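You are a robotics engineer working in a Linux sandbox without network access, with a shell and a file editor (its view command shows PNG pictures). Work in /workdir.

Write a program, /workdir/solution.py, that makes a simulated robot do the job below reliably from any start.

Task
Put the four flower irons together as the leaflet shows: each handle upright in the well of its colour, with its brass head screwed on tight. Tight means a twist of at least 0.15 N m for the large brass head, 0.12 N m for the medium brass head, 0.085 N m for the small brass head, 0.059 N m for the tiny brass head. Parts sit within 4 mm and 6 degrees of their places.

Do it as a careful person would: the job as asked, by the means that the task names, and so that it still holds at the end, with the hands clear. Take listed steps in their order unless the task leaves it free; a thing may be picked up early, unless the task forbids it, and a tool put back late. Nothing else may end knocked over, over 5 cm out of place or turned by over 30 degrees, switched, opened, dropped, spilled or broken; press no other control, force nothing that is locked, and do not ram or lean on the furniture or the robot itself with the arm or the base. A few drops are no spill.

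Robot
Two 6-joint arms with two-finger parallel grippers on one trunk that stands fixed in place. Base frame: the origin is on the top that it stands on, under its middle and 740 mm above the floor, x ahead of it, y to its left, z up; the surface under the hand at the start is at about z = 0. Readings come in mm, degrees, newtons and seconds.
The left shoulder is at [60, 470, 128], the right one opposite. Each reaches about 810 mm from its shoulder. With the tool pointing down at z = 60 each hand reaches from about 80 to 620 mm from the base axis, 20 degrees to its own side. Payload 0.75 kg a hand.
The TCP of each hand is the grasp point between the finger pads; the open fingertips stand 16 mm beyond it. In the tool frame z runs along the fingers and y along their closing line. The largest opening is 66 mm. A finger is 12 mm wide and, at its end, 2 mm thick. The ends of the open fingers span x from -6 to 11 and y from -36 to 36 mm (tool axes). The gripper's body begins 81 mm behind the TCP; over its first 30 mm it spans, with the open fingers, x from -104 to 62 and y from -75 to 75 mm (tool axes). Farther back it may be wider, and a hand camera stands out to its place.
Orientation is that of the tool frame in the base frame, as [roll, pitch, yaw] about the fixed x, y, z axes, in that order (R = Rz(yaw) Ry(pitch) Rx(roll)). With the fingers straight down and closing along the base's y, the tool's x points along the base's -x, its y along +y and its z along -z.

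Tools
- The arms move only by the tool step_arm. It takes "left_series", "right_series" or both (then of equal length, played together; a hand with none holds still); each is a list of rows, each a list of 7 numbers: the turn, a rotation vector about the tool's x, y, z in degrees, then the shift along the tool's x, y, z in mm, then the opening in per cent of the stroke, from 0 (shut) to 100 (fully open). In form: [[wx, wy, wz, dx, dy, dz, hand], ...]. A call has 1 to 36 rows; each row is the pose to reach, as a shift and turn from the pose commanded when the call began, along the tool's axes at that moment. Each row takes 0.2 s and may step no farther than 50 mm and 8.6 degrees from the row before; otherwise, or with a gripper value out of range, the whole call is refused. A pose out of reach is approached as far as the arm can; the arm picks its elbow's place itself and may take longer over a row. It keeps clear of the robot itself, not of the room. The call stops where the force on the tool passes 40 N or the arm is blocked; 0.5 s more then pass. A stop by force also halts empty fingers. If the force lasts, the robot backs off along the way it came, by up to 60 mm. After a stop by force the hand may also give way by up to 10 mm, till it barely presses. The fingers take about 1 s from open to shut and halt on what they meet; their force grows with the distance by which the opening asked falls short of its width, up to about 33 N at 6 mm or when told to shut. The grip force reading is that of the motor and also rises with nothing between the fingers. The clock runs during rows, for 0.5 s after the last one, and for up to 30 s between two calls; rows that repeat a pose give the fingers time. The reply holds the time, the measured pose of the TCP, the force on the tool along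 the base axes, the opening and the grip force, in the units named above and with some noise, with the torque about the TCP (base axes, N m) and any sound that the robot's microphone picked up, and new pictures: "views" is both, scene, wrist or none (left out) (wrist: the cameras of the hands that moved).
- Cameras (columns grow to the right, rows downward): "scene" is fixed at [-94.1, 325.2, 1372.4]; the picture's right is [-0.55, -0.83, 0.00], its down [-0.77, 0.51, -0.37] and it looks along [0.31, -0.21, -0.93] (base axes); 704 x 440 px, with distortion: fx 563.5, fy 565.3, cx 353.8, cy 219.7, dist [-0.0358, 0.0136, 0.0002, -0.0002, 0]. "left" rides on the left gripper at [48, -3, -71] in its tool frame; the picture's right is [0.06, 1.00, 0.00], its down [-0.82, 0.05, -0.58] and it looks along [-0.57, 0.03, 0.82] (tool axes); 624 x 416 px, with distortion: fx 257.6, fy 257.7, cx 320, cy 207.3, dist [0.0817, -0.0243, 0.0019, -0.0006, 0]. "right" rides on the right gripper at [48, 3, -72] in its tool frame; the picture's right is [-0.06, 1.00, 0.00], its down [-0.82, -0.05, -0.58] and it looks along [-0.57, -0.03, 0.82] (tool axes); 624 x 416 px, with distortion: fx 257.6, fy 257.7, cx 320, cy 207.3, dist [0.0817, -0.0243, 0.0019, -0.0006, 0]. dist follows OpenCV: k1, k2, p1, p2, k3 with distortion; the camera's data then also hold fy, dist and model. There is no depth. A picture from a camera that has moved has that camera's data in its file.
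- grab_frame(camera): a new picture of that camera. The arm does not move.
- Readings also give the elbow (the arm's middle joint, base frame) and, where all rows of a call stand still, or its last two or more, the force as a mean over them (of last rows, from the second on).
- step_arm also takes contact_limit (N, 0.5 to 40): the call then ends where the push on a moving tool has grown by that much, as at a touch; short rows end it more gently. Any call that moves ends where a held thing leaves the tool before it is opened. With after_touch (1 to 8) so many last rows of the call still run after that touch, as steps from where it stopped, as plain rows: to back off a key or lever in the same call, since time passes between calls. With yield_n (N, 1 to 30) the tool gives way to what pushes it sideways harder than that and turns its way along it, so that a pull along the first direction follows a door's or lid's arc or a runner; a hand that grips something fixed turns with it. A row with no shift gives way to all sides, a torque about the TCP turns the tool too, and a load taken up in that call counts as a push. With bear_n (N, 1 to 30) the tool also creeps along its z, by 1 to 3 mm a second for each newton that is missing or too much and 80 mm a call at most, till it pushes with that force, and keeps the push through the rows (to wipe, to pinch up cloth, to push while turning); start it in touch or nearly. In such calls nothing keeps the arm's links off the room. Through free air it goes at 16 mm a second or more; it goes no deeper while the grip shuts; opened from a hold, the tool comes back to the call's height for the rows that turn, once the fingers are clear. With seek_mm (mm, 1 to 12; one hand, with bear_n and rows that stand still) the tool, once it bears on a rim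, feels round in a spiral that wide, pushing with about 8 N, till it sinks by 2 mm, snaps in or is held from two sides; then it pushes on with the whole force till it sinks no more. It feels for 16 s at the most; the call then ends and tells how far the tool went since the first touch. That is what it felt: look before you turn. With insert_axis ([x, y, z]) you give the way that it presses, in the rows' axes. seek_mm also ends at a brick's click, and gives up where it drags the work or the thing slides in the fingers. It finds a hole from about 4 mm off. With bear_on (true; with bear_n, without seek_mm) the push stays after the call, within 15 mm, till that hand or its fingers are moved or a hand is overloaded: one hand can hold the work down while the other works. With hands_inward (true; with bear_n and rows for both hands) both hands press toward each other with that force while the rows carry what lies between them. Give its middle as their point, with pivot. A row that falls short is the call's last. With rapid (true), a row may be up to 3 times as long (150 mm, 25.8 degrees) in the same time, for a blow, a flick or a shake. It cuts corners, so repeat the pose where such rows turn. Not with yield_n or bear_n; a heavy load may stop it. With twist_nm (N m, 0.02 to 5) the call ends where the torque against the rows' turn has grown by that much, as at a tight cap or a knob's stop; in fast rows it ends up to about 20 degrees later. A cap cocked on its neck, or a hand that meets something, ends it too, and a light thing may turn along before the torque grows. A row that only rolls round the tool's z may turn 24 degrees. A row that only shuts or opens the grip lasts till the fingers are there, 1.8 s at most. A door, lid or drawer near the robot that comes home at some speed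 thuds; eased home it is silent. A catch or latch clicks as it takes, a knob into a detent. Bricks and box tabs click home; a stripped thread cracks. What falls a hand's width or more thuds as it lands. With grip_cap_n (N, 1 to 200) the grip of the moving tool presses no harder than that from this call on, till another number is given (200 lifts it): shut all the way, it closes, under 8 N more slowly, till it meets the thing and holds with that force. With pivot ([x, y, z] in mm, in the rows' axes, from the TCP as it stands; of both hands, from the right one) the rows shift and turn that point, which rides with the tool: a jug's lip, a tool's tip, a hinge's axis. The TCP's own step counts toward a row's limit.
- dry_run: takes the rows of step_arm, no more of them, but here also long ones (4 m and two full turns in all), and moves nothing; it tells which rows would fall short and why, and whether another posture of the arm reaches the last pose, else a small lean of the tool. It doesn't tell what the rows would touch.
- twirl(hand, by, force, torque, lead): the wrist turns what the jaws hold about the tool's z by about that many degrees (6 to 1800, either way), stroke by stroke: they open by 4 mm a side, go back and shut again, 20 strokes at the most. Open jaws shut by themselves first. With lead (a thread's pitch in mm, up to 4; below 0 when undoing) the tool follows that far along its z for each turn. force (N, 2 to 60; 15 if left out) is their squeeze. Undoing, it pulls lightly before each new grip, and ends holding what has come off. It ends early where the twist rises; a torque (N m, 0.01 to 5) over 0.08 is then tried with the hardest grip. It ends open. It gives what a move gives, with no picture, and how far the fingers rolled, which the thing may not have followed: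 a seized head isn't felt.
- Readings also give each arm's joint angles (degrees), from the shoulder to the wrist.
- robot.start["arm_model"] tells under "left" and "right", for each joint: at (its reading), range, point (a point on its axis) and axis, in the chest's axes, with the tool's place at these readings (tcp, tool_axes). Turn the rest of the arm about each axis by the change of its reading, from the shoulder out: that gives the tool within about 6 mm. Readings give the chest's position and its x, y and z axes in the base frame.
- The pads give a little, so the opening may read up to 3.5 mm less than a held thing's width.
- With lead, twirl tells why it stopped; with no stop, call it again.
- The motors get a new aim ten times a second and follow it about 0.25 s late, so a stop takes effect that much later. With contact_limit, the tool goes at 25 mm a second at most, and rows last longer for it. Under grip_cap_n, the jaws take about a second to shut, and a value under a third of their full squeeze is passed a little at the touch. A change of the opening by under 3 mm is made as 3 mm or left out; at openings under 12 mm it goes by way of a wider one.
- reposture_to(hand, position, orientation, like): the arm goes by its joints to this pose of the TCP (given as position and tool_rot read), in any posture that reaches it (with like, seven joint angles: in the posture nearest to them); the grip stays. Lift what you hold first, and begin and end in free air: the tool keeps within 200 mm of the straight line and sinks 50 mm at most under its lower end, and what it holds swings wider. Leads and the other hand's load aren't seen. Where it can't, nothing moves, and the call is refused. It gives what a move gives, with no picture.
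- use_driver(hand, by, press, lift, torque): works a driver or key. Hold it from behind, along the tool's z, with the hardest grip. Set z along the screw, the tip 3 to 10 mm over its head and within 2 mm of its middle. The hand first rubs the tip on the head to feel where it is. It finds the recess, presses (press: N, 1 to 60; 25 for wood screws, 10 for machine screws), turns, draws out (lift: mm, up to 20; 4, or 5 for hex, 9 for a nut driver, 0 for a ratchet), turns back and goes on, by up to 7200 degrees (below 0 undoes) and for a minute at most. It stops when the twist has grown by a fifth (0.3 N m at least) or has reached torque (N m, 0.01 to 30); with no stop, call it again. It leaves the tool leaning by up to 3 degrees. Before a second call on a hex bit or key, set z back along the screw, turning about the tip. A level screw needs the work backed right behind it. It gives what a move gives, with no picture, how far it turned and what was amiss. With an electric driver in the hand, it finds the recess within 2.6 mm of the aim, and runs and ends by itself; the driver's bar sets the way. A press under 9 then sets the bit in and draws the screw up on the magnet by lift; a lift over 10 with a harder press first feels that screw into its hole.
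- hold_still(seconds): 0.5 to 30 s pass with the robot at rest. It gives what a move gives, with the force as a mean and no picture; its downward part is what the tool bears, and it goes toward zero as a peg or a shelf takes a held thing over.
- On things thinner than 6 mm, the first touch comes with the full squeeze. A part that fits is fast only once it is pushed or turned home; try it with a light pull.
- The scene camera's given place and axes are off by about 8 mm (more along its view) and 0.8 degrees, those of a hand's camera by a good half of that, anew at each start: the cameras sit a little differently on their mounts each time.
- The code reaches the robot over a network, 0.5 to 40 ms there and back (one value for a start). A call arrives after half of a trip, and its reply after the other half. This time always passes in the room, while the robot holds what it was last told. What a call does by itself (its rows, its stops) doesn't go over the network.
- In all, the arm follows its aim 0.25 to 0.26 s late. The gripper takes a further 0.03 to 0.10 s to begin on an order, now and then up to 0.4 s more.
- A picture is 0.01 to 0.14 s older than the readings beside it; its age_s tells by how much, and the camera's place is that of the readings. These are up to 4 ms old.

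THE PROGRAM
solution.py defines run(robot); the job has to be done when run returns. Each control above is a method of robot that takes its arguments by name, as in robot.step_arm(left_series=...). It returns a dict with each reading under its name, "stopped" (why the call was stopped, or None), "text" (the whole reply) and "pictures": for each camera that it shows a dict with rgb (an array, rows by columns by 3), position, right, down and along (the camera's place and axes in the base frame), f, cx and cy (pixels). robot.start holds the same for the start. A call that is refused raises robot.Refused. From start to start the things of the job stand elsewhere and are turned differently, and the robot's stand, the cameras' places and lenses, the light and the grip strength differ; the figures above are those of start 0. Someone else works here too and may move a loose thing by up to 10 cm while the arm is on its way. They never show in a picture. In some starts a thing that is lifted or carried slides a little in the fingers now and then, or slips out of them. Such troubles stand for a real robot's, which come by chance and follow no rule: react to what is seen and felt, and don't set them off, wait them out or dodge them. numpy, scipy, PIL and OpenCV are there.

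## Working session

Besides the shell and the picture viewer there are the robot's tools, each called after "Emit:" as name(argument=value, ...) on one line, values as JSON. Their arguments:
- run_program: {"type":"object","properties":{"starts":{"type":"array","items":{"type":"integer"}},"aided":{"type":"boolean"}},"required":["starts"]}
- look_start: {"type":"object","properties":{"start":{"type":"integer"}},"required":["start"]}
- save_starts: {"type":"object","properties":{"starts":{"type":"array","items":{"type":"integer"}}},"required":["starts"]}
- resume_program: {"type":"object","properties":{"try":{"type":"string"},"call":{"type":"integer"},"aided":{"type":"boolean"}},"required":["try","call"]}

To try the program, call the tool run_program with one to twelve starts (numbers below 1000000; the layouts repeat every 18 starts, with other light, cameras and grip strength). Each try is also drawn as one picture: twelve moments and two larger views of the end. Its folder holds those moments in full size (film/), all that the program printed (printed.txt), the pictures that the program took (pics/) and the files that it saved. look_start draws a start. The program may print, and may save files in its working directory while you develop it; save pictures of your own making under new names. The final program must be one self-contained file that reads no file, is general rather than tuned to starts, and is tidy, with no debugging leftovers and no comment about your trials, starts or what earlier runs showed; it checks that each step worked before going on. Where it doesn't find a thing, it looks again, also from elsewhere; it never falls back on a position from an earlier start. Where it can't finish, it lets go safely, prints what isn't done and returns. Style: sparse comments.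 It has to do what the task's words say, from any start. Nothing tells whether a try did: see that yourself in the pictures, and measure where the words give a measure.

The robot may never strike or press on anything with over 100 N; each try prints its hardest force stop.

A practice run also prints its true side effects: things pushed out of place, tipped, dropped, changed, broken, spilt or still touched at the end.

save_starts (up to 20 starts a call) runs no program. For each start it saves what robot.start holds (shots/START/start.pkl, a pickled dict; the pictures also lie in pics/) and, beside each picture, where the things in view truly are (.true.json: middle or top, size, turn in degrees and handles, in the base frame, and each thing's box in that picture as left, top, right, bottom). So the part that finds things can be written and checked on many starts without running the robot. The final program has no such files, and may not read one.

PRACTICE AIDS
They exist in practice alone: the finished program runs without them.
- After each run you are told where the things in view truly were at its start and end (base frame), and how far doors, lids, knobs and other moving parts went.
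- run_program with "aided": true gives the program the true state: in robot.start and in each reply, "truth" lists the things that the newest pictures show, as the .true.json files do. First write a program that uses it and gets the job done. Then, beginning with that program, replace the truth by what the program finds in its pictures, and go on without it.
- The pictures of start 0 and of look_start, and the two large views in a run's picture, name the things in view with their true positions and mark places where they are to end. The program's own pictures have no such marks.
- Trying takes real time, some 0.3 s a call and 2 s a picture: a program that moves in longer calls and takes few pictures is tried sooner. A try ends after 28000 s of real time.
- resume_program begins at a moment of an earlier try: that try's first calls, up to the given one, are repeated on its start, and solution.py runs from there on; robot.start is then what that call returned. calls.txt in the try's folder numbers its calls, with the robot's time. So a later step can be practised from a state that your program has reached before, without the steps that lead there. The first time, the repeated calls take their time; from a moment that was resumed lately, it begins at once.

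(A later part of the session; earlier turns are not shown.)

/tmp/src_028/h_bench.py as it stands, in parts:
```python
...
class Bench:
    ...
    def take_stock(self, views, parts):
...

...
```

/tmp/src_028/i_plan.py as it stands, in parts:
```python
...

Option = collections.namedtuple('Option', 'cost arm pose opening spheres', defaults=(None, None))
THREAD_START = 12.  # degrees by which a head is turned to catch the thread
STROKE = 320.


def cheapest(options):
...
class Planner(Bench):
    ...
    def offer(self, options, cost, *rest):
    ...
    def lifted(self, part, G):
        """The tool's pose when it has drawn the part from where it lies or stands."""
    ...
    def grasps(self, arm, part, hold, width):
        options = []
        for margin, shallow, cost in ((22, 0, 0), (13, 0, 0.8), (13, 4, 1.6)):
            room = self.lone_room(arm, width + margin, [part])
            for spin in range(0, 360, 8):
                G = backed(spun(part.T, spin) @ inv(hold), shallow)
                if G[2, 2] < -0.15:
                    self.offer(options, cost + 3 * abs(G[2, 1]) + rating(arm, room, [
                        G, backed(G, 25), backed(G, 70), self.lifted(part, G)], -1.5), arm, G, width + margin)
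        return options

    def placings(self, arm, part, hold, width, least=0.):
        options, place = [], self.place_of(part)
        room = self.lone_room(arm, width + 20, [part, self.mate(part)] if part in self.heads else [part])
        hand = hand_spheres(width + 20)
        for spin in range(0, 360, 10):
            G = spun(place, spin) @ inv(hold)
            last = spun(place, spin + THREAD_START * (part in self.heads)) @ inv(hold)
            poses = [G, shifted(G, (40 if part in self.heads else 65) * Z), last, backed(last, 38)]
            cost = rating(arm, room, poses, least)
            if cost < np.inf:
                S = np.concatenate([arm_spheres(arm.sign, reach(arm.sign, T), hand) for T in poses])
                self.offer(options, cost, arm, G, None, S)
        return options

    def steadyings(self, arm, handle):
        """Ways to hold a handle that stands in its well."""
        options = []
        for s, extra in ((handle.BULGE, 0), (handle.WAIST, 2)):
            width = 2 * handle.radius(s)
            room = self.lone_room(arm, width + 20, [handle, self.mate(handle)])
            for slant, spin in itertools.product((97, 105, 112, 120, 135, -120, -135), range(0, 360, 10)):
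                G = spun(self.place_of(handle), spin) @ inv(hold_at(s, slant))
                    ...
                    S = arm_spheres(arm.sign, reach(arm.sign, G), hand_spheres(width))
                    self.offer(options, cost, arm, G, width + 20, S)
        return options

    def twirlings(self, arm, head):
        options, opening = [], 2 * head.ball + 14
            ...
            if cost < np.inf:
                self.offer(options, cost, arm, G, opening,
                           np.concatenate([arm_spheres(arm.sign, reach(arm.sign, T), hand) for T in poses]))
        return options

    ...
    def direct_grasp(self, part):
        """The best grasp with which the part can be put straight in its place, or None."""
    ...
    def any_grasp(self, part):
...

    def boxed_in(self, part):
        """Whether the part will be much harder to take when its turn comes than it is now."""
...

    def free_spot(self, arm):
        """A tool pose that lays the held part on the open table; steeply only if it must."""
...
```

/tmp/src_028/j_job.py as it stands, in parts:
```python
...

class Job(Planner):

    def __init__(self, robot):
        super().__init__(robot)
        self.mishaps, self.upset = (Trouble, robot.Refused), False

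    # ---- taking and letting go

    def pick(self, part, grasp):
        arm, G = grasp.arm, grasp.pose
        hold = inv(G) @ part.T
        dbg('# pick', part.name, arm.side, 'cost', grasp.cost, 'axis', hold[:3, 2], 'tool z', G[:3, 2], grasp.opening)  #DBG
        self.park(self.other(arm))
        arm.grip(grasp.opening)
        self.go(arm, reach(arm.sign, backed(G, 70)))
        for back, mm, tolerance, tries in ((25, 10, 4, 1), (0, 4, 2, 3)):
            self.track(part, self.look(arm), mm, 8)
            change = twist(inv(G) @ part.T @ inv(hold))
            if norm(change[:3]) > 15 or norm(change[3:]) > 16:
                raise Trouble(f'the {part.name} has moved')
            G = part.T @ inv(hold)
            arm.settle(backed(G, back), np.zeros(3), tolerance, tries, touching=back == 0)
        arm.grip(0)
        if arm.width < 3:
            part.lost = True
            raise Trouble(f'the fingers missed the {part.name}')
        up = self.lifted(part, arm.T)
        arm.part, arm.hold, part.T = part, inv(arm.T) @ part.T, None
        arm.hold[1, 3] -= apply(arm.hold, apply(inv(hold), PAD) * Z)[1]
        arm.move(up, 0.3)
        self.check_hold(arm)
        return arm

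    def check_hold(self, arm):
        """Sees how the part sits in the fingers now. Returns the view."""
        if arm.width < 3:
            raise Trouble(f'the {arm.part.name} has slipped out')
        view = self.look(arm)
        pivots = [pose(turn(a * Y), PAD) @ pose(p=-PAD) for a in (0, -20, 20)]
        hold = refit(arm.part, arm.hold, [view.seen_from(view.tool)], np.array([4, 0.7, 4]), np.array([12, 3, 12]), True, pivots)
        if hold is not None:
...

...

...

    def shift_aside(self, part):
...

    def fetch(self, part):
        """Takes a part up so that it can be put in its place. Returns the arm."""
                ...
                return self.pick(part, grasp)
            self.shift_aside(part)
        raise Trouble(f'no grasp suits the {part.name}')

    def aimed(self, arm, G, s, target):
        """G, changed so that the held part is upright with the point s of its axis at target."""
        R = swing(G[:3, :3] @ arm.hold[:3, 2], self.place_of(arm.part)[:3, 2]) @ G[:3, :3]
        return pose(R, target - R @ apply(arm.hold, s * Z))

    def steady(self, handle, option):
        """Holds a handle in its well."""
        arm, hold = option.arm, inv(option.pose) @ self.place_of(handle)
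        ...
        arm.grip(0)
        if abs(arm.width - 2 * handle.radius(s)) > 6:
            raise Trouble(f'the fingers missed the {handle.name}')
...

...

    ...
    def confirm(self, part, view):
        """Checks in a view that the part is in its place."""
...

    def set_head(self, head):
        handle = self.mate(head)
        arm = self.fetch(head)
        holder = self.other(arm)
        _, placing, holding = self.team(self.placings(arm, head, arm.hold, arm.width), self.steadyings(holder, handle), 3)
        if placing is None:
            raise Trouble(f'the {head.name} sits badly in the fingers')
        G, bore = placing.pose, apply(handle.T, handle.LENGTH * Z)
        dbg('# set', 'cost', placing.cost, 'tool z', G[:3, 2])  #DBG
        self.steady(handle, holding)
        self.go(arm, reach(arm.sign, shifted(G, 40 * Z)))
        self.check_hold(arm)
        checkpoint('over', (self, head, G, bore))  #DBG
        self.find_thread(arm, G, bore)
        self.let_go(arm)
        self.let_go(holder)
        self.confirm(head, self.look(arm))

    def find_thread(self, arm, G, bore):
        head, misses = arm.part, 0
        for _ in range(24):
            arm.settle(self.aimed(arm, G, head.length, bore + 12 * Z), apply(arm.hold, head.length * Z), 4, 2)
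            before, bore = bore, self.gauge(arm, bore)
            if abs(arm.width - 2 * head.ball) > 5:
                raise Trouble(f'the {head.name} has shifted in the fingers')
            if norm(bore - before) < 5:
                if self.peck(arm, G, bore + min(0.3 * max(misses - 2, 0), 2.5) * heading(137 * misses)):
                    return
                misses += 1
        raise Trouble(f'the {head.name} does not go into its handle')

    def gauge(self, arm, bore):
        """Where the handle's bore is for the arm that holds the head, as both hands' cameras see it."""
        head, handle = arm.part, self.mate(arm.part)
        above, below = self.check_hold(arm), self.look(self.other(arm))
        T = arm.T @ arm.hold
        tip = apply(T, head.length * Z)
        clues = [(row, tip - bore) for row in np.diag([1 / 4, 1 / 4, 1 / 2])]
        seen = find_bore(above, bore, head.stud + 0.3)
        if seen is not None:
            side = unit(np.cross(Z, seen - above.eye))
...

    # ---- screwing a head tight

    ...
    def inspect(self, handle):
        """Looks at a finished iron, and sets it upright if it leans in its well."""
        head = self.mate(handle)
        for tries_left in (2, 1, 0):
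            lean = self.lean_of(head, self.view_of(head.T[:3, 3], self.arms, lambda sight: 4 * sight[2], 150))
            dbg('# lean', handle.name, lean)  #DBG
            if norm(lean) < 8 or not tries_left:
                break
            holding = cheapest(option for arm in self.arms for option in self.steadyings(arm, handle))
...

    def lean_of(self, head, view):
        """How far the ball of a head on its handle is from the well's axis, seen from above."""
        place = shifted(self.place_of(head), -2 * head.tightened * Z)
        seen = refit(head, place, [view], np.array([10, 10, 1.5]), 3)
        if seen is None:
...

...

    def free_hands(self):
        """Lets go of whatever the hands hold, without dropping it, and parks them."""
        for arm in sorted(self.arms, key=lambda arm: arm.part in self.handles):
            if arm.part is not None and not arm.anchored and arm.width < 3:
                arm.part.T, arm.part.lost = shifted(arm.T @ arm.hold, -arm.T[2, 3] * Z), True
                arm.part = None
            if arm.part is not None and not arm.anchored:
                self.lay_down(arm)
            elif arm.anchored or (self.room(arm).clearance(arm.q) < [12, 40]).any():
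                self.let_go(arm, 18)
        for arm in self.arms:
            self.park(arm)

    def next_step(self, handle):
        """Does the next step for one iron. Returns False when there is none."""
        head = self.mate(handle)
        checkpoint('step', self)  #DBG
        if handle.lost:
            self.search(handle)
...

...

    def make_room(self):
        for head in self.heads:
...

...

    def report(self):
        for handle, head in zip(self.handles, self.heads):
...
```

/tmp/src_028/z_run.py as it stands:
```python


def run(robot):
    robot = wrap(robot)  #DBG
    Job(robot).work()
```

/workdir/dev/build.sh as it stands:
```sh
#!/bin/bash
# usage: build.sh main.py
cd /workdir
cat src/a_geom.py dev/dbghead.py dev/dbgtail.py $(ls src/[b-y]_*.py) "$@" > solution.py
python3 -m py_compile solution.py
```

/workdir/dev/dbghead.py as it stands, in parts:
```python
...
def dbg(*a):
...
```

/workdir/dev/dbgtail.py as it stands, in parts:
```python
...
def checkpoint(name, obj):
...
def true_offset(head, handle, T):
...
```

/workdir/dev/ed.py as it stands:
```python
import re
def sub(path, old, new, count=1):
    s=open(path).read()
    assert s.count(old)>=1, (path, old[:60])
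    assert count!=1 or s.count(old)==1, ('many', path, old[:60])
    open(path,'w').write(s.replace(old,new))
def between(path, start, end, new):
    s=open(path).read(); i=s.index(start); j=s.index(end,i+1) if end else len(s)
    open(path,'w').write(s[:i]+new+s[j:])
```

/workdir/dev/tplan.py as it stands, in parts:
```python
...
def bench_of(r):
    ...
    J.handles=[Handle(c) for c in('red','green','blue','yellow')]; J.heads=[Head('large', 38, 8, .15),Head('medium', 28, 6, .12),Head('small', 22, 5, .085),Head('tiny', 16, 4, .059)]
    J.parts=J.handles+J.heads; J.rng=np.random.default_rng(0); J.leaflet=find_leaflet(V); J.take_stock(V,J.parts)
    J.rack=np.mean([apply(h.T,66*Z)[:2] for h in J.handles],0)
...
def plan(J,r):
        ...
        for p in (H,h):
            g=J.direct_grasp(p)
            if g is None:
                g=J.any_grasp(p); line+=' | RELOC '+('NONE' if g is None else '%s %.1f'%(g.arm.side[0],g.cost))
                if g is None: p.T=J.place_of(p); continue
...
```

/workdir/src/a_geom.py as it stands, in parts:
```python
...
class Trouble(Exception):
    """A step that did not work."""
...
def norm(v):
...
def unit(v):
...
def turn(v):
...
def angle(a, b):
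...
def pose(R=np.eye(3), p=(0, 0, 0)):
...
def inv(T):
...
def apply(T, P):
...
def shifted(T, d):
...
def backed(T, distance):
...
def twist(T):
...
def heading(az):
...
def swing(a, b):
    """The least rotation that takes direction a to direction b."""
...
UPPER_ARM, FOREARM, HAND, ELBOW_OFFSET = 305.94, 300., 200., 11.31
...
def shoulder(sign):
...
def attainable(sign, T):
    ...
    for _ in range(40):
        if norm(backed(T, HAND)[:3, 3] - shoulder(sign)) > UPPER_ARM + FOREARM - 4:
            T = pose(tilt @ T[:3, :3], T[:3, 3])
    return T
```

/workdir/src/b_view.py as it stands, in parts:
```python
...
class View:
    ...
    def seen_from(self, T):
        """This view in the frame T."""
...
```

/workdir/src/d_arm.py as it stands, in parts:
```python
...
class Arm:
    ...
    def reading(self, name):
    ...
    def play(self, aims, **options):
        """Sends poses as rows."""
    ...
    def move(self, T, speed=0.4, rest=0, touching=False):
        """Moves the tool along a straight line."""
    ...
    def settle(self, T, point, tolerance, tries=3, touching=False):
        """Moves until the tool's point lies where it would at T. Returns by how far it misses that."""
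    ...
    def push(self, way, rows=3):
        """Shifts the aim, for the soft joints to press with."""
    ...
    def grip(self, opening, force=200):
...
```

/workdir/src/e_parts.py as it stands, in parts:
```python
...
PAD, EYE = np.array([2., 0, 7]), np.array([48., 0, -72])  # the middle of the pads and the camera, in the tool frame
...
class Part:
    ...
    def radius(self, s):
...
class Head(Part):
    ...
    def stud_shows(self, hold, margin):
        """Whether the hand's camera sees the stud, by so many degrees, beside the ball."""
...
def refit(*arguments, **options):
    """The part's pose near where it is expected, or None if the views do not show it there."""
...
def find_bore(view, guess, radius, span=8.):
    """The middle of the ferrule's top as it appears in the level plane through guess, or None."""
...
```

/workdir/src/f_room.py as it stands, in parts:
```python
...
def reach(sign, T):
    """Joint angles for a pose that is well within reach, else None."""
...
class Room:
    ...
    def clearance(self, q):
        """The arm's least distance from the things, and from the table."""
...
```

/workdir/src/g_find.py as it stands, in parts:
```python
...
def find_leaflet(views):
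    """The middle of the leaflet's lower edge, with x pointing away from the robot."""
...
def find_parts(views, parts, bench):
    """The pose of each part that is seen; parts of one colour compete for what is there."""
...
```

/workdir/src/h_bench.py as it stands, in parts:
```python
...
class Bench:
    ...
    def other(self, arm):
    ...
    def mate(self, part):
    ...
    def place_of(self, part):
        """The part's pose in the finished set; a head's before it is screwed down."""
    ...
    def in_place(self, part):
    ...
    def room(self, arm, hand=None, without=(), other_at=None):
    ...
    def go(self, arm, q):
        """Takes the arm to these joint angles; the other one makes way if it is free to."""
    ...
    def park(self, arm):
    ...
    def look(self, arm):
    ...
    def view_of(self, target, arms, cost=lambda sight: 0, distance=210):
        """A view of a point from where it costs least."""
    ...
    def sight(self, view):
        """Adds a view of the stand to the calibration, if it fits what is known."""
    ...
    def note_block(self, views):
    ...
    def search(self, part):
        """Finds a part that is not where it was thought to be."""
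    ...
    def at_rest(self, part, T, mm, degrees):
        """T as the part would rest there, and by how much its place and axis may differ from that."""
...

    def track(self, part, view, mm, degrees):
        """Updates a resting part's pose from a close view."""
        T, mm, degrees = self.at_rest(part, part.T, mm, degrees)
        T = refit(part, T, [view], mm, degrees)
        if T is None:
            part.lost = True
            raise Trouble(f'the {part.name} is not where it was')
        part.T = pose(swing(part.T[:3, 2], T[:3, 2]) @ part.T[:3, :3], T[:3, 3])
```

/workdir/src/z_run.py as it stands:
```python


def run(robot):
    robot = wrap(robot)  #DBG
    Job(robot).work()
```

```bash
cd /workdir; cat > /tmp/p3.py <<'E'
exec(open('/workdir/dev/ed.py').read())
sub('src/a_geom.py','''        if norm(backed(T, HAND)[:3, 3] - shoulder(sign)) > UPPER_ARM + FOREARM - 4:
            T = pose(tilt @ T[:3, :3], T[:3, 3])
''','''        if norm(backed(T, HAND)[:3, 3] - shoulder(sign)) < UPPER_ARM + FOREARM - 4:
            break
        T = pose(tilt @ T[:3, :3], T[:3, 3])
''')
I='src/i_plan.py'
between(I,'    def boxed_in(self','    def free_spot','''    def best_grasp(self, part):
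        """The grasp to take the part with, and whether that is only to lay it down where it is easier to take."""
        direct = self.direct_grasp(part)
        detour = self.any_grasp(part) if direct is None or direct.cost > DETOUR + 2 else None
        if detour is not None and (direct is None or detour.cost + DETOUR < direct.cost):
            return detour, True
        return direct, False

    def boxed_in(self, part):
        """Whether the part will be much harder to take when its turn comes than it is now."""
        order = [p for handle in self.handles for p in (handle, self.mate(handle))]
        earlier = order[:order.index(part)]
        poses = [p.T for p in earlier]
        try:
            for p in earlier:
                p.T = self.place_of(p)
            later, detour = self.best_grasp(part)
        finally:
            for p, T in zip(earlier, poses):
                p.T = T
        if later is not None and later.cost < DETOUR:
            return False
        now = self.any_grasp(part)
        dbg('# boxed in?', part.name, later and later.cost, detour, now and now.cost)  #DBG
        return now is not None and (later is None or later.cost > now.cost + (1 if detour else DETOUR))

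''')
sub(I,"STROKE = 320.\n","STROKE = 320.\nDETOUR = 4.  # the cost of laying a part down and taking it anew\n")
J='src/j_job.py'
between(J,'class Job(Planner):','    def aimed(self','''class Job(Planner):

    upset = False

    # ---- taking and letting go

    def pick(self, part, grasp):
        """Takes a part up. Returns False if it turns out to lie so that it needs another grasp."""
        arm, G = grasp.arm, grasp.pose
        hold = inv(G) @ part.T
        s = apply(inv(hold), PAD)[2]
        dbg('# pick', part.name, arm.side, 'cost %.1f' % grasp.cost, 'axis', hold[:3, 2], 'tool z', G[:3, 2], grasp.opening)  #DBG
        self.park(self.other(arm))
        arm.grip(grasp.opening)
        self.go(arm, reach(arm.sign, backed(G, 70)))
        for back, mm, tolerance, tries in ((25, 10, 4, 1), (0, 4, 2, 3)):
            self.track(part, self.look(arm), mm, 8)
            change = twist(inv(grasp.pose) @ part.T @ inv(hold))
            if part.lost or norm(change[:3]) > 15 or norm(change[3:]) > 16:
                dbg('# moved', part.lost, change)  #DBG
                arm.move(backed(G, 70))
                return False
            G = part.T @ inv(hold)
            miss = arm.settle(backed(G, back), np.zeros(3), tolerance, tries, touching=back == 0)
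        if miss < 9:
            arm.grip(0)
        if abs(arm.width + 1.5 - grasp.width) > 5:
            part.lost = True
            raise Trouble(f'the fingers missed the {part.name}')
        up, before = self.lifted(part, arm.T), arm.T
        arm.part, arm.hold, part.T = part, inv(arm.T) @ part.T, None
        arm.hold[1, 3] -= apply(arm.hold, s * Z)[1]
        arm.move(up, 0.3)
        if not self.check_hold(arm):
            arm.move(before, 0.3, touching=True)
            self.let_go(arm, 14)
            part.lost = True
            raise Trouble(f'the {part.name} is not seen in the fingers')
        return True

    def check_hold(self, arm):
        """Sees how the part sits in the fingers now. Returns the view, or None if it does not show the part."""
        view = self.look(arm)
        pivots = [pose(turn(a * Y), PAD) @ pose(p=-PAD) for a in (0, -20, 20, -40, 40)]
        hold = refit(arm.part, arm.hold, [view.seen_from(view.tool)], np.array([4, 0.7, 4]), np.array([12, 3, 12]),
                     held=True, starts=pivots)
        if hold is not None:
            arm.hold = pose(swing(arm.hold[:3, 2], hold[:3, 2]) @ arm.hold[:3, :3], hold[:3, 3])
        dbg('    hold', arm.hold[:3, 3], arm.hold[:3, 2], 'slant', np.degrees(np.arctan2(-arm.hold[0, 2], arm.hold[2, 2])), 'w', arm.width, hold is not None)  #DBG
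        return None if hold is None else view

    def let_go(self, arm, margin=20):
        if arm.part is not None and arm.part.T is None:
            arm.part.T = arm.T @ arm.hold
        arm.part = None
        arm.grip(arm.width + margin)
        arm.move(backed(arm.T, 38))

    def lay_down(self, arm):
        part, G = arm.part, self.free_spot(arm)
        dbg('# lay down', arm.part.name, G[:3, 3])  #DBG
        self.go(arm, reach(arm.sign, shifted(G, 70 * Z)))
        arm.move(shifted(G, 15 * Z))
        arm.settle(G, np.zeros(3), 3, 2, touching=True)
        arm.push(-4 * Z)
        self.let_go(arm, 14)
        self.track(part, self.look(arm), 10, 12)

    def take(self, part, only_aside=False):
        """Takes a part up so that it can be put in its place, and returns the arm; or only lays it aside."""
        for _ in range(6):
            if part.lost:
                self.search(part)
            grasp, detour = (self.any_grasp(part), True) if only_aside else self.best_grasp(part)
            if grasp is None:
                part.lost = True
                raise Trouble(f'the {part.name} cannot be reached')
            if self.pick(part, grasp):
                if detour:
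                    self.lay_down(grasp.arm)
                if only_aside or not detour:
                    return grasp.arm
        raise Trouble(f'no grasp suits the {part.name}')

    def hover(self, arm, plan, height):
        """Brings the held part over its place, anew if it slides on the way. Returns the tool's pose for the place."""
        for _ in range(3):
            placing, before = plan(), arm.hold
            if placing is None:
                break
            dbg('# hover', 'cost %.1f' % placing.cost, 'tool z', placing.pose[:3, 2])  #DBG
            self.go(arm, reach(arm.sign, shifted(placing.pose, height * Z)))
            if not self.check_hold(arm):
                break
            if angle(before[:3, 2], arm.hold[:3, 2]) < 7 and norm((before - arm.hold)[:3, 3]) < 14:
                return placing.pose
        raise Trouble(f'the {arm.part.name} sits badly in the fingers')

''')
sub(J,'''        """G, changed so that the held part is upright with the point s of its axis at target."""
        R = swing(G[:3, :3] @ arm.hold[:3, 2], self.place_of(arm.part)[:3, 2]) @ G[:3, :3]
''','''        """G, changed so that the held part is upright with the point s of its axis at target."""
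        axis, upright = G[:3, :3] @ arm.hold[:3, 2], self.place_of(arm.part)[:3, 2]
        if angle(axis, upright) > 16:
            raise Trouble(f'the {arm.part.name} has turned in the fingers')
        R = swing(axis, upright) @ G[:3, :3]
''')
sub(J,'''                self.shift_aside(part)
        arm = self.fetch(handle)
        placing = cheapest(self.placings(arm, handle, arm.hold, arm.width))
        if placing is None:
            raise Trouble(f'the {handle.name} sits badly in the fingers')
        G, watcher = placing.pose, self.other(arm)
        dbg('# insert', 'cost', placing.cost, 'tool z', G[:3, 2])  #DBG
        self.go(arm, reach(arm.sign, shifted(G, 65 * Z)))
        self.check_hold(arm)
''','''                self.take(part, only_aside=True)
        arm = self.take(handle)
        G, watcher = self.hover(arm, lambda: cheapest(self.placings(arm, handle, arm.hold, arm.width)), 65), self.other(arm)
''')
between(J,'    def set_head(self','    # ---- screwing','''    def set_head(self, head):
        handle = self.mate(head)
        arm = self.take(head)
        holder = self.other(arm)

        def team(holdings):
            return self.team(self.placings(arm, head, arm.hold, arm.width), holdings, 3)

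        holding = team(self.steadyings(holder, handle))[2]
        if holding is None:
            raise Trouble(f'the {head.name} sits badly in the fingers')
        self.steady(handle, holding)
        G = self.hover(arm, lambda: team([holding])[1], 40)
        checkpoint('over', (self, head, G))  #DBG
        self.find_thread(arm, G)
        self.let_go(arm)
        self.let_go(holder)
        self.confirm(head, self.look(arm))

    def find_thread(self, arm, G):
        head, handle, holder, misses = arm.part, self.mate(arm.part), self.other(arm), 0
        bore = apply(handle.T, handle.LENGTH * Z)
        from_holder = bore - holder.T[:3, 3]
        for _ in range(16):
            arm.settle(self.aimed(arm, G, head.length, bore + 12 * Z), apply(arm.hold, head.length * Z), 4, 2)
            before, expected = bore, holder.T[:3, 3] + from_holder
            bore = expected + np.clip(self.gauge(arm, bore) - expected, [-14, -14, -9], [14, 14, 9])
            if norm(bore - before) < 5:
                self.peck(arm, G, bore + min(0.3 * max(misses - 2, 0), 2.5) * heading(137 * misses))
                if self.caught(arm):
                    return
                misses += 1
        raise Trouble(f'the {head.name} does not go into its handle')

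    def gauge(self, arm, bore):
        """Where the handle's bore is for the arm that holds the head, as both hands' cameras see it."""
        head, handle = arm.part, self.mate(arm.part)
        above, below = self.check_hold(arm), self.look(self.other(arm))
        if above is None or not head.stud_shows(arm.hold, 2) or abs(arm.width - 2 * head.ball) > 5:
            raise Trouble(f'the {head.name} has shifted in the fingers')
        T = arm.T @ arm.hold
        tip = apply(T, head.length * Z)
        clues = [(row, tip - bore) for row in np.diag([1 / 4, 1 / 4, 1 / 2])]
        seen = find_bore(above, bore, head.stud + 0.3)
        if seen is not None:
            side = unit(np.cross(Z, seen - above.eye))
            clues += [(side / 0.4, tip - seen), (unit(np.cross(side, seen - above.eye)) / 0.8, tip - seen)]
        stem, body = (refit(part, M, [below], 4, 2, held=True) for part, M in ((head, T), (handle, handle.T)))
        if stem is not None and body is not None:
            clues.append((unit(np.cross(Z, bore - below.eye)) / 0.5,
                          apply(stem, head.length * Z) - apply(body, handle.LENGTH * Z)))
        offset = np.linalg.lstsq([row for row, _ in clues], [row @ d for row, d in clues], rcond=None)[0]
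        dbg('#   gauge', offset, 'bore', tip - offset, 'clues', len(clues), 'res %.1f' % max(abs(row @ (d - offset)) for row, d in clues), true_offset(head, handle, T))  #DBG
        return tip - offset

    def peck(self, arm, G, bore):
        """Tries the stud in the bore and turns it on a little."""
        tip = apply(arm.hold, arm.part.length * Z)

        def height():
            dbg('      tip', apply(arm.T, tip) - bore, 'F', arm.reading('wrist_force'))  #DBG
            return apply(arm.T, tip)[2] - bore[2]

        arm.settle(self.aimed(arm, G, arm.part.length, bore + 3 * Z), tip, np.array([0.9, 0.9, 3]), 3, touching=True)
        arm.push(-(height() + 9) * Z)
        for roll in (3, -6, 3):
            if height() > -4:
                arm.roll(roll)
        arm.push(-4 * Z)
        height()  #DBG
        pivot = pose(p=apply(arm.reported, tip))
        arm.play([pivot @ pose(turn(-THREAD_START * k / 4 * Z)) @ inv(pivot) @ arm.aim for k in (1, 2, 3, 4)])
        dbg('#      pecked', apply(arm.T, tip) - bore)  #DBG

    def caught(self, arm):
        """Whether the held head stays with its handle when it is pulled."""
        start, holder = arm.T, self.other(arm)
        gap = (start - holder.T)[2, 3]

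        def free():
            dbg('#      rise %.1f' % ((arm.T - holder.T)[2, 3] - gap), 'F', arm.reading('wrist_force'))  #DBG
            return (arm.T - holder.T)[2, 3] - gap > 5

        arm.move(shifted(start, 16 * Z), 0.25, touching=True)
        if not free():
            arm.push(7 * Z)
        if free():
            return False
        arm.move(start, 0.25, touching=True)
        return True

''')
sub(J,'''            lean = self.lean_of(head, self.view_of(head.T[:3, 3], self.arms, lambda sight: 4 * sight[2], 150))
''','''            lean = self.lean_of(head, self.view_of(self.place_of(head)[:3, 3], self.arms, obliqueness, 150))
''')
sub(J,'''        head = self.mate(handle)
        for tries_left in (2, 1, 0):''','''        head = self.mate(handle)

        def obliqueness(sight):
            return abs(angle(sight, -Z) - 28) / 10 + 3 * abs(sight @ self.stand[:3, 1])

        for tries_left in (2, 1, 0):''')
sub(J,"np.array([10, 10, 1.5]), 3)","np.array([10, 10, 0.5]), 3)")
between(J,'    def free_hands(self','    def next_step','''    def free_hands(self):
        """Lets go of whatever the hands hold, without dropping it, and parks them."""
        for arm in self.arms:
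            if arm.part is not None and arm.width < 3:
                T = arm.T @ arm.hold
                arm.part.T, arm.part.lost, arm.part = T if arm.anchored else shifted(T, (20 - T[2, 3]) * Z), True, None
        for arm in sorted(self.arms, key=lambda arm: arm.anchored):
            if arm.part is None or arm.anchored or self.other(arm).anchored and self.caught(arm):
                if arm.part is not None or (self.room(arm).clearance(arm.q) < [12, 40]).any():
                    with contextlib.suppress(Trouble):
                        self.let_go(arm, 18)
            else:
                arm.move(shifted(arm.T, 20 * Z))
                self.lay_down(arm)
        for arm in self.arms:
            self.park(arm)

''')
between(J,'    def make_room(self','    def report','''    def prepare(self, part):
        if part.lost:
            self.search(part)
        if part in self.heads and not self.in_place(part) and self.boxed_in(part):
            self.take(part, only_aside=True)

    def persist(self, tries, task, *arguments):
        """Repeats a task until it works, and frees the hands after each failure. Returns whether it worked."""
        for failures in range(tries):
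            self.restless = 0.4 * failures
            try:
                if self.upset:
                    self.free_hands()
                self.upset = False
                task(*arguments)
                return True
            except Exception as mishap:
                self.upset = True
                print('Trouble:', mishap)
                dbg('# TROUBLE', mishap, '' if isinstance(mishap, Trouble) else __import__('traceback').format_exc())  #DBG
        return False

    def work(self):
        if self.persist(3, self.survey):
            for part in self.parts:
                self.persist(3, self.prepare, part)
            for handle in self.handles:
                self.persist(10, self.assemble, handle)
            for handle, head in zip(self.handles[:-1], self.heads):
                head.inspected = False
                self.persist(3, self.assemble, handle)
        self.persist(3, self.free_hands)
        self.report()

''')
sub(I,"'cost arm pose opening spheres', defaults=(None, None))","'cost arm pose width opening spheres', defaults=(None,) * 3)")
sub(I,"self.lifted(part, G)], -1.5), arm, G, width + margin)","self.lifted(part, G)], -1.5), arm, G, width, width + margin)")
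sub(I,"self.offer(options, cost, arm, G, None, S)","self.offer(options, cost, arm, G, width, width + 20, S)")
sub(I,"self.offer(options, cost, arm, G, width + 20, S)\n        return options\n\n    def twirl","self.offer(options, cost, arm, G, width, width + 20, S)\n        return options\n\n    def twirl")
sub(I,"self.offer(options, cost, arm, G, opening,\n","self.offer(options, cost, arm, G, 2 * head.ball, opening,\n")
sub(J,"abs(arm.width - 2 * handle.radius(s)) > 6","abs(arm.width - option.width) > 6")
between('src/h_bench.py','    def track(self',None,'''    def track(self, part, view, mm, degrees):
        """Updates a resting part's pose from a close view; it is lost if that does not show it."""
        T, mm, degrees = self.at_rest(part, part.T, mm, degrees)
        T = refit(part, T, [view], mm, degrees)
        part.lost = T is None
        if not part.lost:
            part.T = pose(swing(part.T[:3, 2], T[:3, 2]) @ part.T[:3, :3], T[:3, 3])
''')
sub('dev/tplan.py',"J.leaflet=find_leaflet(V); J.take_stock(V,J.parts)","J.leaflet=find_leaflet(V); J.rack=np.full(2,1e4); J.note_block(V)\n    for p,T in find_parts(V,J.parts,J).items(): p.T,p.lost=T,False")
sub('dev/tplan.py',"""            g=J.direct_grasp(p)
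            if g is None:
""","""            g,detour=J.best_grasp(p)
            if g is None or detour:
""")
E
python3 /tmp/p3.py && dev/build.sh src/z_run.py && export OMP_NUM_THREADS=1 && ls /tmp/bench_* | wc -l && (python3 dev/tplan.py 0 1 2 3 4 5 6 7 8 > /tmp/pl1 2>&1 & python3 dev/tplan.py 9 10 11 12 13 14 15 16 17 > /tmp/pl2 2>&1; wait); cat /tmp/pl1 /tmp/pl2 | cut -c1-190
```

```text
18
 0 r | l 1.2 a105 o43 t-0 az-140 c1.3 | r 0.7 a80 o60 t-0 az120/-140 p75 c2.9 | l tilt0 az20 p75 c2.8 | 3s
 0 g | l 1.2 a105 o43 t-0 az10 c1.5 | r 0.5 a72 o50 t0 az110/20 p75 c3.4 | l tilt0 az20 p83 c3.9 | 3s
 0 b | l 0.7 a105 o43 t0 az10 c1.5 | r 1.2 a80 o44 t0 az120/10 p75 c3.7 | r tilt4 az10 p83 c5.8 | 3s
 0 y | l 0.4 a105 o43 t-0 az-10 c1.8 | r 1.1 a65 o38 t0 az100/0 p75 c3.5 | r tilt0 az0 p75 c3.7 | 3s
1 ASIDE small head left 6.4 [-0.94  0.   -0.34] 21.0 t-0 to [ 150. -165.]
 1 r | l 1.2 a105 o43 t0 az-140 c1.3 | r 7.5 a80 o51 t24 az116/-140 p75 c2.8 | l tilt0 az20 p75 c2.8 | 5s
 1 g | l 1.2 a105 o43 t-0 az20 c1.5 | r 0.5 a72 o50 t0 az120/30 p75 c3.4 | l tilt0 az130 p75 c3.8 | 3s
 1 b | l 1.0 a105 o43 t-0 az10 c1.5 | r 0.4 a72 o44 t0 az110/10 p75 c3.4 | r tilt2 az10 p75 c5.5 | 3s
 1 y | l 0.4 a105 o43 t-0 az-0 c1.7 | r 1.2 a65 o38 t-0 az94/0 p75 c3.4 | r tilt0 az0 p75 c3.6 | 3s
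2 ASIDE small head right 10.6 [0.98 0.   0.17] 21.0 t-20 to [ 450. -440.]
 2 r | l 1.3 a105 o43 t-0 az-140 c1.4 | r 0.7 a80 o60 t0 az130/-140 p75 c2.7 | l tilt0 az140 p75 c3.0 | 3s
 2 g | l 1.2 a105 o43 t0 az-20 c2.4 | r 0.4 a72 o50 t0 az110/20 p75 c3.8 | l tilt0 az140 p75 c4.1 | 3s
 2 b | l 1.5 a120 o43 t-8 az2 c1.5 | r 0.5 a80 o44 t-2 az114/0 p68 c4.4 | r tilt0 az-20 p75 c4.5 | 2s
 2 y | l 0.4 a120 o43 t-0 az-10 c2.1 | r 0.8 a-12 o38 t0 az80/-20 p75 c3.6 | r tilt0 az-20 p75 c4.4 | 3s
 3 r | l 1.2 a105 o43 t0 az-10 c1.6 | r 0.8 a72 o60 t1 az130/-140 p75 c2.7 | l tilt0 az140 p75 c3.0 | 3s
 3 g | l 1.2 a105 o43 t-0 az-20 c2.4 | r 0.5 a72 o50 t-0 az110/20 p75 c3.9 | l tilt0 az140 p75 c4.0 | 3s
 3 b | l 1.9 a97 o43 t-16 az-146 c6.3 | l 5.2 a80 o35 t16 az4/100 p68 c4.3 | r tilt0 az-20 p75 c4.7 | 3s
 3 y | l 0.5 a120 o43 t-0 az-10 c2.0 | r 0.8 a-12 o38 t0 az76/-20 p75 c3.6 | r tilt0 az-20 p75 c4.4 | 3s
 4 r | l 1.3 a105 o43 t0 az-120 c1.4 | r 1.4 a80 o60 t-8 az118/20 p75 c3.0 | l tilt0 az20 p75 c2.8 | 3s
 4 g | l 1.3 a105 o43 t-0 az20 c1.5 | r 0.7 a80 o50 t0 az120/20 p75 c3.7 | l tilt0 az130 p75 c3.8 | 3s
 4 b | l 1.1 a105 o43 t-0 az10 c1.5 | r 1.0 a80 o44 t-0 az120/10 p75 c3.7 | r tilt2 az10 p75 c5.1 | 3s
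 4 y | l 0.5 a105 o43 t-0 az-10 c1.8 | r 1.2 a65 o38 t-0 az100/0 p75 c3.4 | r tilt0 az0 p75 c3.6 | 3s
 5 r | l 1.3 a105 o43 t-0 az-130 c1.4 | r 4.8 a80 o51 t-23 az134/-130 p75 c2.7 | l tilt0 az130 p75 c3.1 | 3s
 5 g | l 1.2 a105 o43 t-0 az-20 c2.4 | r 4.5 a95 o41 t-16 az136/20 p68 c4.4 | l tilt0 az130 p75 c4.0 | 3s
 5 b | l 1.0 a120 o43 t-0 az10 c1.5 | r 0.5 a80 o44 t-0 az110/0 p68 c4.3 | r tilt0 az-20 p75 c4.8 | 3s
 5 y | l 0.5 a120 o43 t0 az-10 c2.0 | r 0.8 a-12 o38 t-0 az76/-20 p75 c3.6 | r tilt0 az-20 p75 c4.3 | 3s
6 ASIDE small head left 3.3 [-0.94 -0.3   0.17] 44.0 t-1 to [150. 220.]
 6 r | l 1.2 a105 o43 t-0 az-140 c1.3 | r 0.8 a80 o60 t0 az120/-140 p75 c2.9 | l tilt0 az40 p75 c3.2 | 3s
 6 g | l 1.2 a105 o43 t-0 az-0 c1.6 | r 3.7 a95 o50 t-0 az120/0 p75 c4.9 | l tilt0 az40 p75 c3.9 | 3s
 6 b | l 0.7 a120 o43 t0 az30 c1.3 | l 0.9 a72 o44 t0 az30/130 p75 c3.7 | l tilt0 az130 p75 c3.4 | 3s
 6 y | l 0.7 a120 o43 t0 az10 c1.3 | r 1.1 a65 o38 t0 az126/20 p68 c4.2 | r tilt0 az-20 p75 c4.4 | 3s
 7 r | l 1.2 a105 o43 t-0 az-10 c1.5 | r 1.9 a80 o60 t-8 az128/-140 p75 c2.8 | l tilt0 az140 p75 c2.9 | 3s
 7 g | l 1.4 a120 o43 t0 az30 c1.7 | r 1.5 a95 o50 t-1 az100/-160 p75 c5.5 | l tilt0 az140 p75 c3.4 | 3s
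 7 b | RELOC l 1.8 ax [-1. -0.  0.] to [150. 275.] | r 6.4 a105 o41 t-24 az146 c1.2 | r 4.1 a72 o35 t-8 az128/-20 p60 c7.6 | l tilt10 az140 p75 c9.3 | 6s
 7 y | l 0.5 a120 o43 t0 az-20 c3.2 | r 1.2 a65 o38 t-0 az136/-20 p60 c7.5 | r tilt0 az-20 p60 c7.9 | 3s
 8 r | l 1.2 a105 o43 t-0 az-140 c1.4 | r 5.1 a80 o51 t24 az126/-140 p75 c2.7 | l tilt0 az130 p75 c3.1 | 3s
 8 g | l 1.2 a105 o43 t0 az-20 c2.4 | r 3.9 a80 o41 t7 az122/20 p75 c4.3 | l tilt0 az20 p75 c4.2 | 3s
 8 b | l 1.2 a120 o43 t-0 az0 c1.5 | r 0.5 a80 o44 t0 az110/0 p68 c4.4 | r tilt0 az-20 p75 c5.2 | 3s
 8 y | l 0.5 a120 o43 t0 az-10 c2.0 | r 0.8 a-12 o38 t-0 az72/-20 p75 c3.6 | r tilt0 az-20 p75 c4.3 | 3s
 9 r | l 1.2 a105 o43 t0 az10 c1.5 | RELOC l 5.7 ax [-0.78 -0.55  0.31] to [ 150. -110.] | r 1.3 a80 o60 t-6 az114/10 p75 c3.0 | l tilt0 az40 p75 c3.1 | 8s
 9 g | l 1.1 a105 o43 t-0 az0 c1.6 | r 1.1 a80 o50 t-0 az100/0 p83 c4.0 | l tilt0 az40 p75 c3.9 | 3s
 9 b | l 1.5 a105 o43 t-8 az32 c1.9 | r 3.6 a65 o35 t9 az122/30 p75 c3.2 | l tilt0 az30 p83 c3.6 | 2s
 9 y | l 0.4 a97 o43 t0 az-30 c3.5 | r 1.2 a65 o38 t0 az110/10 p68 c3.9 | r tilt0 az-20 p75 c4.3 | 3s
10 r | l 1.2 a105 o43 t0 az30 c1.5 | r 2.2 a80 o60 t15 az114/10 p75 c3.1 | l tilt0 az20 p75 c2.8 | 3s
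10 g | l 1.2 a105 o43 t-0 az10 c1.5 | r 1.5 a80 o50 t-0 az120/20 p75 c3.8 | l tilt0 az20 p83 c3.8 | 3s
10 b | l 0.6 a105 o43 t-0 az10 c1.5 | r 0.8 a80 o44 t-0 az120/10 p75 c3.7 | r tilt4 az10 p75 c5.9 | 3s
10 y | l 0.4 a105 o43 t-0 az0 c1.8 | r 1.2 a65 o38 t0 az94/0 p75 c3.4 | r tilt0 az0 p75 c3.7 | 3s
11 r | l 1.3 a105 o43 t-0 az-140 c1.3 | r 0.6 a80 o60 t0 az120/-140 p75 c2.9 | l tilt0 az20 p75 c2.8 | 3s
11 g | l 1.1 a105 o43 t-0 az20 c1.5 | RELOC r 7.6 ax [-0.74  0.52  0.42] to [ 200. -220.] | r 0.4 a72 o50 t0 az120/30 p75 c3.4 | l tilt0 az20 p83 c3.8 | 7s
11 b | l 0.7 a105 o43 t0 az10 c1.5 | r 0.8 a72 o44 t-0 az110/10 p75 c3.4 | r tilt4 az10 p75 c5.9 | 3s
11 y | l 0.3 a105 o43 t0 az0 c1.7 | r 1.2 a65 o38 t-0 az94/0 p75 c3.4 | r tilt0 az0 p75 c3.6 | 3s
12 r | l 1.3 a105 o43 t0 az-140 c1.3 | r 0.4 a80 o60 t0 az120/-140 p75 c2.9 | l tilt0 az20 p75 c2.8 | 4s
12 g | l 1.3 a105 o43 t0 az20 c1.5 | r 0.9 a80 o50 t-0 az120/20 p75 c3.8 | l tilt0 az20 p83 c3.8 | 3s
12 b | l 0.4 a105 o43 t-0 az10 c1.5 | l 4.1 a72 o44 t-0 az20/120 p75 c3.9 | r tilt4 az10 p75 c5.9 | 2s
12 y | l 0.4 a105 o43 t0 az0 c1.7 | r 1.3 a65 o38 t-0 az94/0 p75 c3.4 | r tilt0 az0 p75 c3.6 | 3s
13 r | l 1.2 a105 o43 t0 az-140 c1.3 | l 5.8 a80 o51 t24 az-94/0 p75 c2.9 | l tilt0 az20 p75 c2.8 | 3s
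13 g | l 1.2 a105 o43 t0 az10 c1.5 | r 0.5 a72 o50 t-0 az110/20 p75 c3.5 | r tilt6 az20 p83 c7.6 | 3s
13 b | l 0.5 a105 o43 t-0 az-0 c1.6 | r 1.4 a80 o44 t-0 az110/0 p75 c3.9 | r tilt0 az0 p75 c3.7 | 3s
13 y | l 0.4 a105 o43 t-0 az-10 c2.3 | r 0.8 a-12 o38 t-0 az88/-10 p75 c3.4 | r tilt0 az-10 p75 c4.2 | 3s
14 r | l 1.3 a105 o43 t-0 az-130 c1.4 | RELOC r 9.0 ax [ 0.98 -0.    0.17] to [ 350. -275.] | r 0.4 a80 o60 t-2 az134/-130 p75 c2.7 | l tilt0 az130 p75 c3.1 | 8s
14 g | l 1.3 a105 o43 t-0 az-20 c2.3 | r 0.8 a72 o50 t-0 az110/20 p75 c4.1 | l tilt0 az130 p75 c4.1 | 3s
14 b | l 0.9 a120 o43 t-0 az-0 c1.5 | r 0.7 a80 o44 t-0 az110/0 p68 c4.4 | r tilt0 az-20 p75 c5.3 | 3s
14 y | l 0.5 a120 o43 t0 az-10 c2.0 | r 1.1 a65 o38 t1 az94/-10 p68 c4.4 | r tilt0 az-20 p75 c4.5 | 3s
15 r | l 1.2 a105 o43 t0 az-140 c1.4 | r 0.5 a80 o60 t1 az120/-140 p75 c2.8 | l tilt0 az130 p75 c3.5 | 3s
15 g | l 1.2 a105 o43 t0 az-0 c1.5 | r 0.8 a80 o50 t0 az110/0 p75 c4.0 | l tilt0 az140 p75 c3.6 | 3s
15 b | l 0.6 a105 o43 t-0 az-20 c2.4 | r 3.3 a80 o35 t0 az100/-160 p68 c4.6 | l tilt0 az140 p75 c3.3 | 3s
15 y | l 0.3 a105 o43 t0 az-150 c3.5 | r 1.1 a65 o38 t-0 az108/-160 p68 c4.6 | l tilt0 az140 p83 c3.7 | 3s
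16 r | l 1.2 a105 o43 t0 az-140 c1.4 | r 6.8 a80 o51 t-23 az134/-130 p75 c2.7 | l tilt0 az140 p75 c3.0 | 7s
16 g | l 1.1 a105 o43 t0 az-20 c2.4 | r 0.8 a80 o50 t0 az130/20 p68 c4.3 | l tilt0 az140 p75 c4.0 | 3s
16 b | l 1.1 a120 o43 t0 az0 c1.5 | r 1.7 a80 o44 t-0 az110/0 p68 c4.4 | r tilt0 az-20 p75 c5.2 | 3s
16 y | l 1.3 a120 o43 t0 az-10 c2.1 | r 0.8 a-12 o38 t0 az76/-20 p75 c3.5 | r tilt0 az-20 p75 c4.3 | 3s
17 r | l 1.2 a105 o43 t-0 az-140 c1.3 | r 0.4 a80 o60 t1 az120/-140 p75 c2.8 | l tilt0 az20 p75 c2.8 | 3s
17 g | l 1.2 a105 o43 t0 az20 c1.5 | r 0.5 a72 o50 t-0 az120/30 p75 c3.4 | l tilt0 az130 p75 c3.8 | 3s
17 b | l 0.4 a105 o43 t-0 az-10 c1.9 | r 2.6 a80 o44 t5 az112/10 p75 c3.7 | r tilt2 az10 p75 c5.3 | 4s
17 y | l 0.4 a105 o43 t-0 az-0 c1.7 | r 1.3 a65 o38 t-0 az96/0 p75 c3.4 | r tilt0 az0 p75 c3.6 | 3s
```

```bash
cd /workdir; cat > /tmp/p4.py <<'E'
exec(open('/workdir/dev/ed.py').read())
J='src/j_job.py'
between(J,'''        for arm in sorted(self.arms, key=lambda arm: arm.anchored):''','    def next_step','''        for arm in self.arms:
            if arm.part in self.heads and self.other(arm).anchored and self.caught(arm):
                arm.part.T = arm.T @ arm.hold
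        for arm in sorted(self.arms, key=lambda arm: arm.part in self.handles):
            cramped = (self.room(arm).clearance(arm.q) < [12, 40]).any()
            with contextlib.suppress(Trouble):
                if arm.anchored or arm.part is None and cramped:
                    self.let_go(arm, 18)
                elif cramped:
                    arm.move(shifted(arm.T, 50 * Z), 0.3)
        for arm in self.arms:
            if arm.part is not None:
                self.lay_down(arm)
        for arm in self.arms:
            self.park(arm)

''')
E
python3 /tmp/p4.py && dev/build.sh src/z_run.py; cat > dev/sum.sh <<'E'
#!/bin/bash
# usage: sum.sh RUNNO
cd /workdir/runs
for d in $1_start*; do echo "== $d calls $(wc -l < $d/calls.txt) picks $(grep -c '^# pick' $d/dbg.txt) pecks $(grep -c 'pecked' $d/dbg.txt)"; grep -n 'TROUBLE\|^# search\|^# moved\|^#      \(the\|row\|an:\)' $d/dbg.txt | cut -c1-130 | head -${2:-12}; done
E
chmod +x dev/sum.sh
```

```text
(no output)
```

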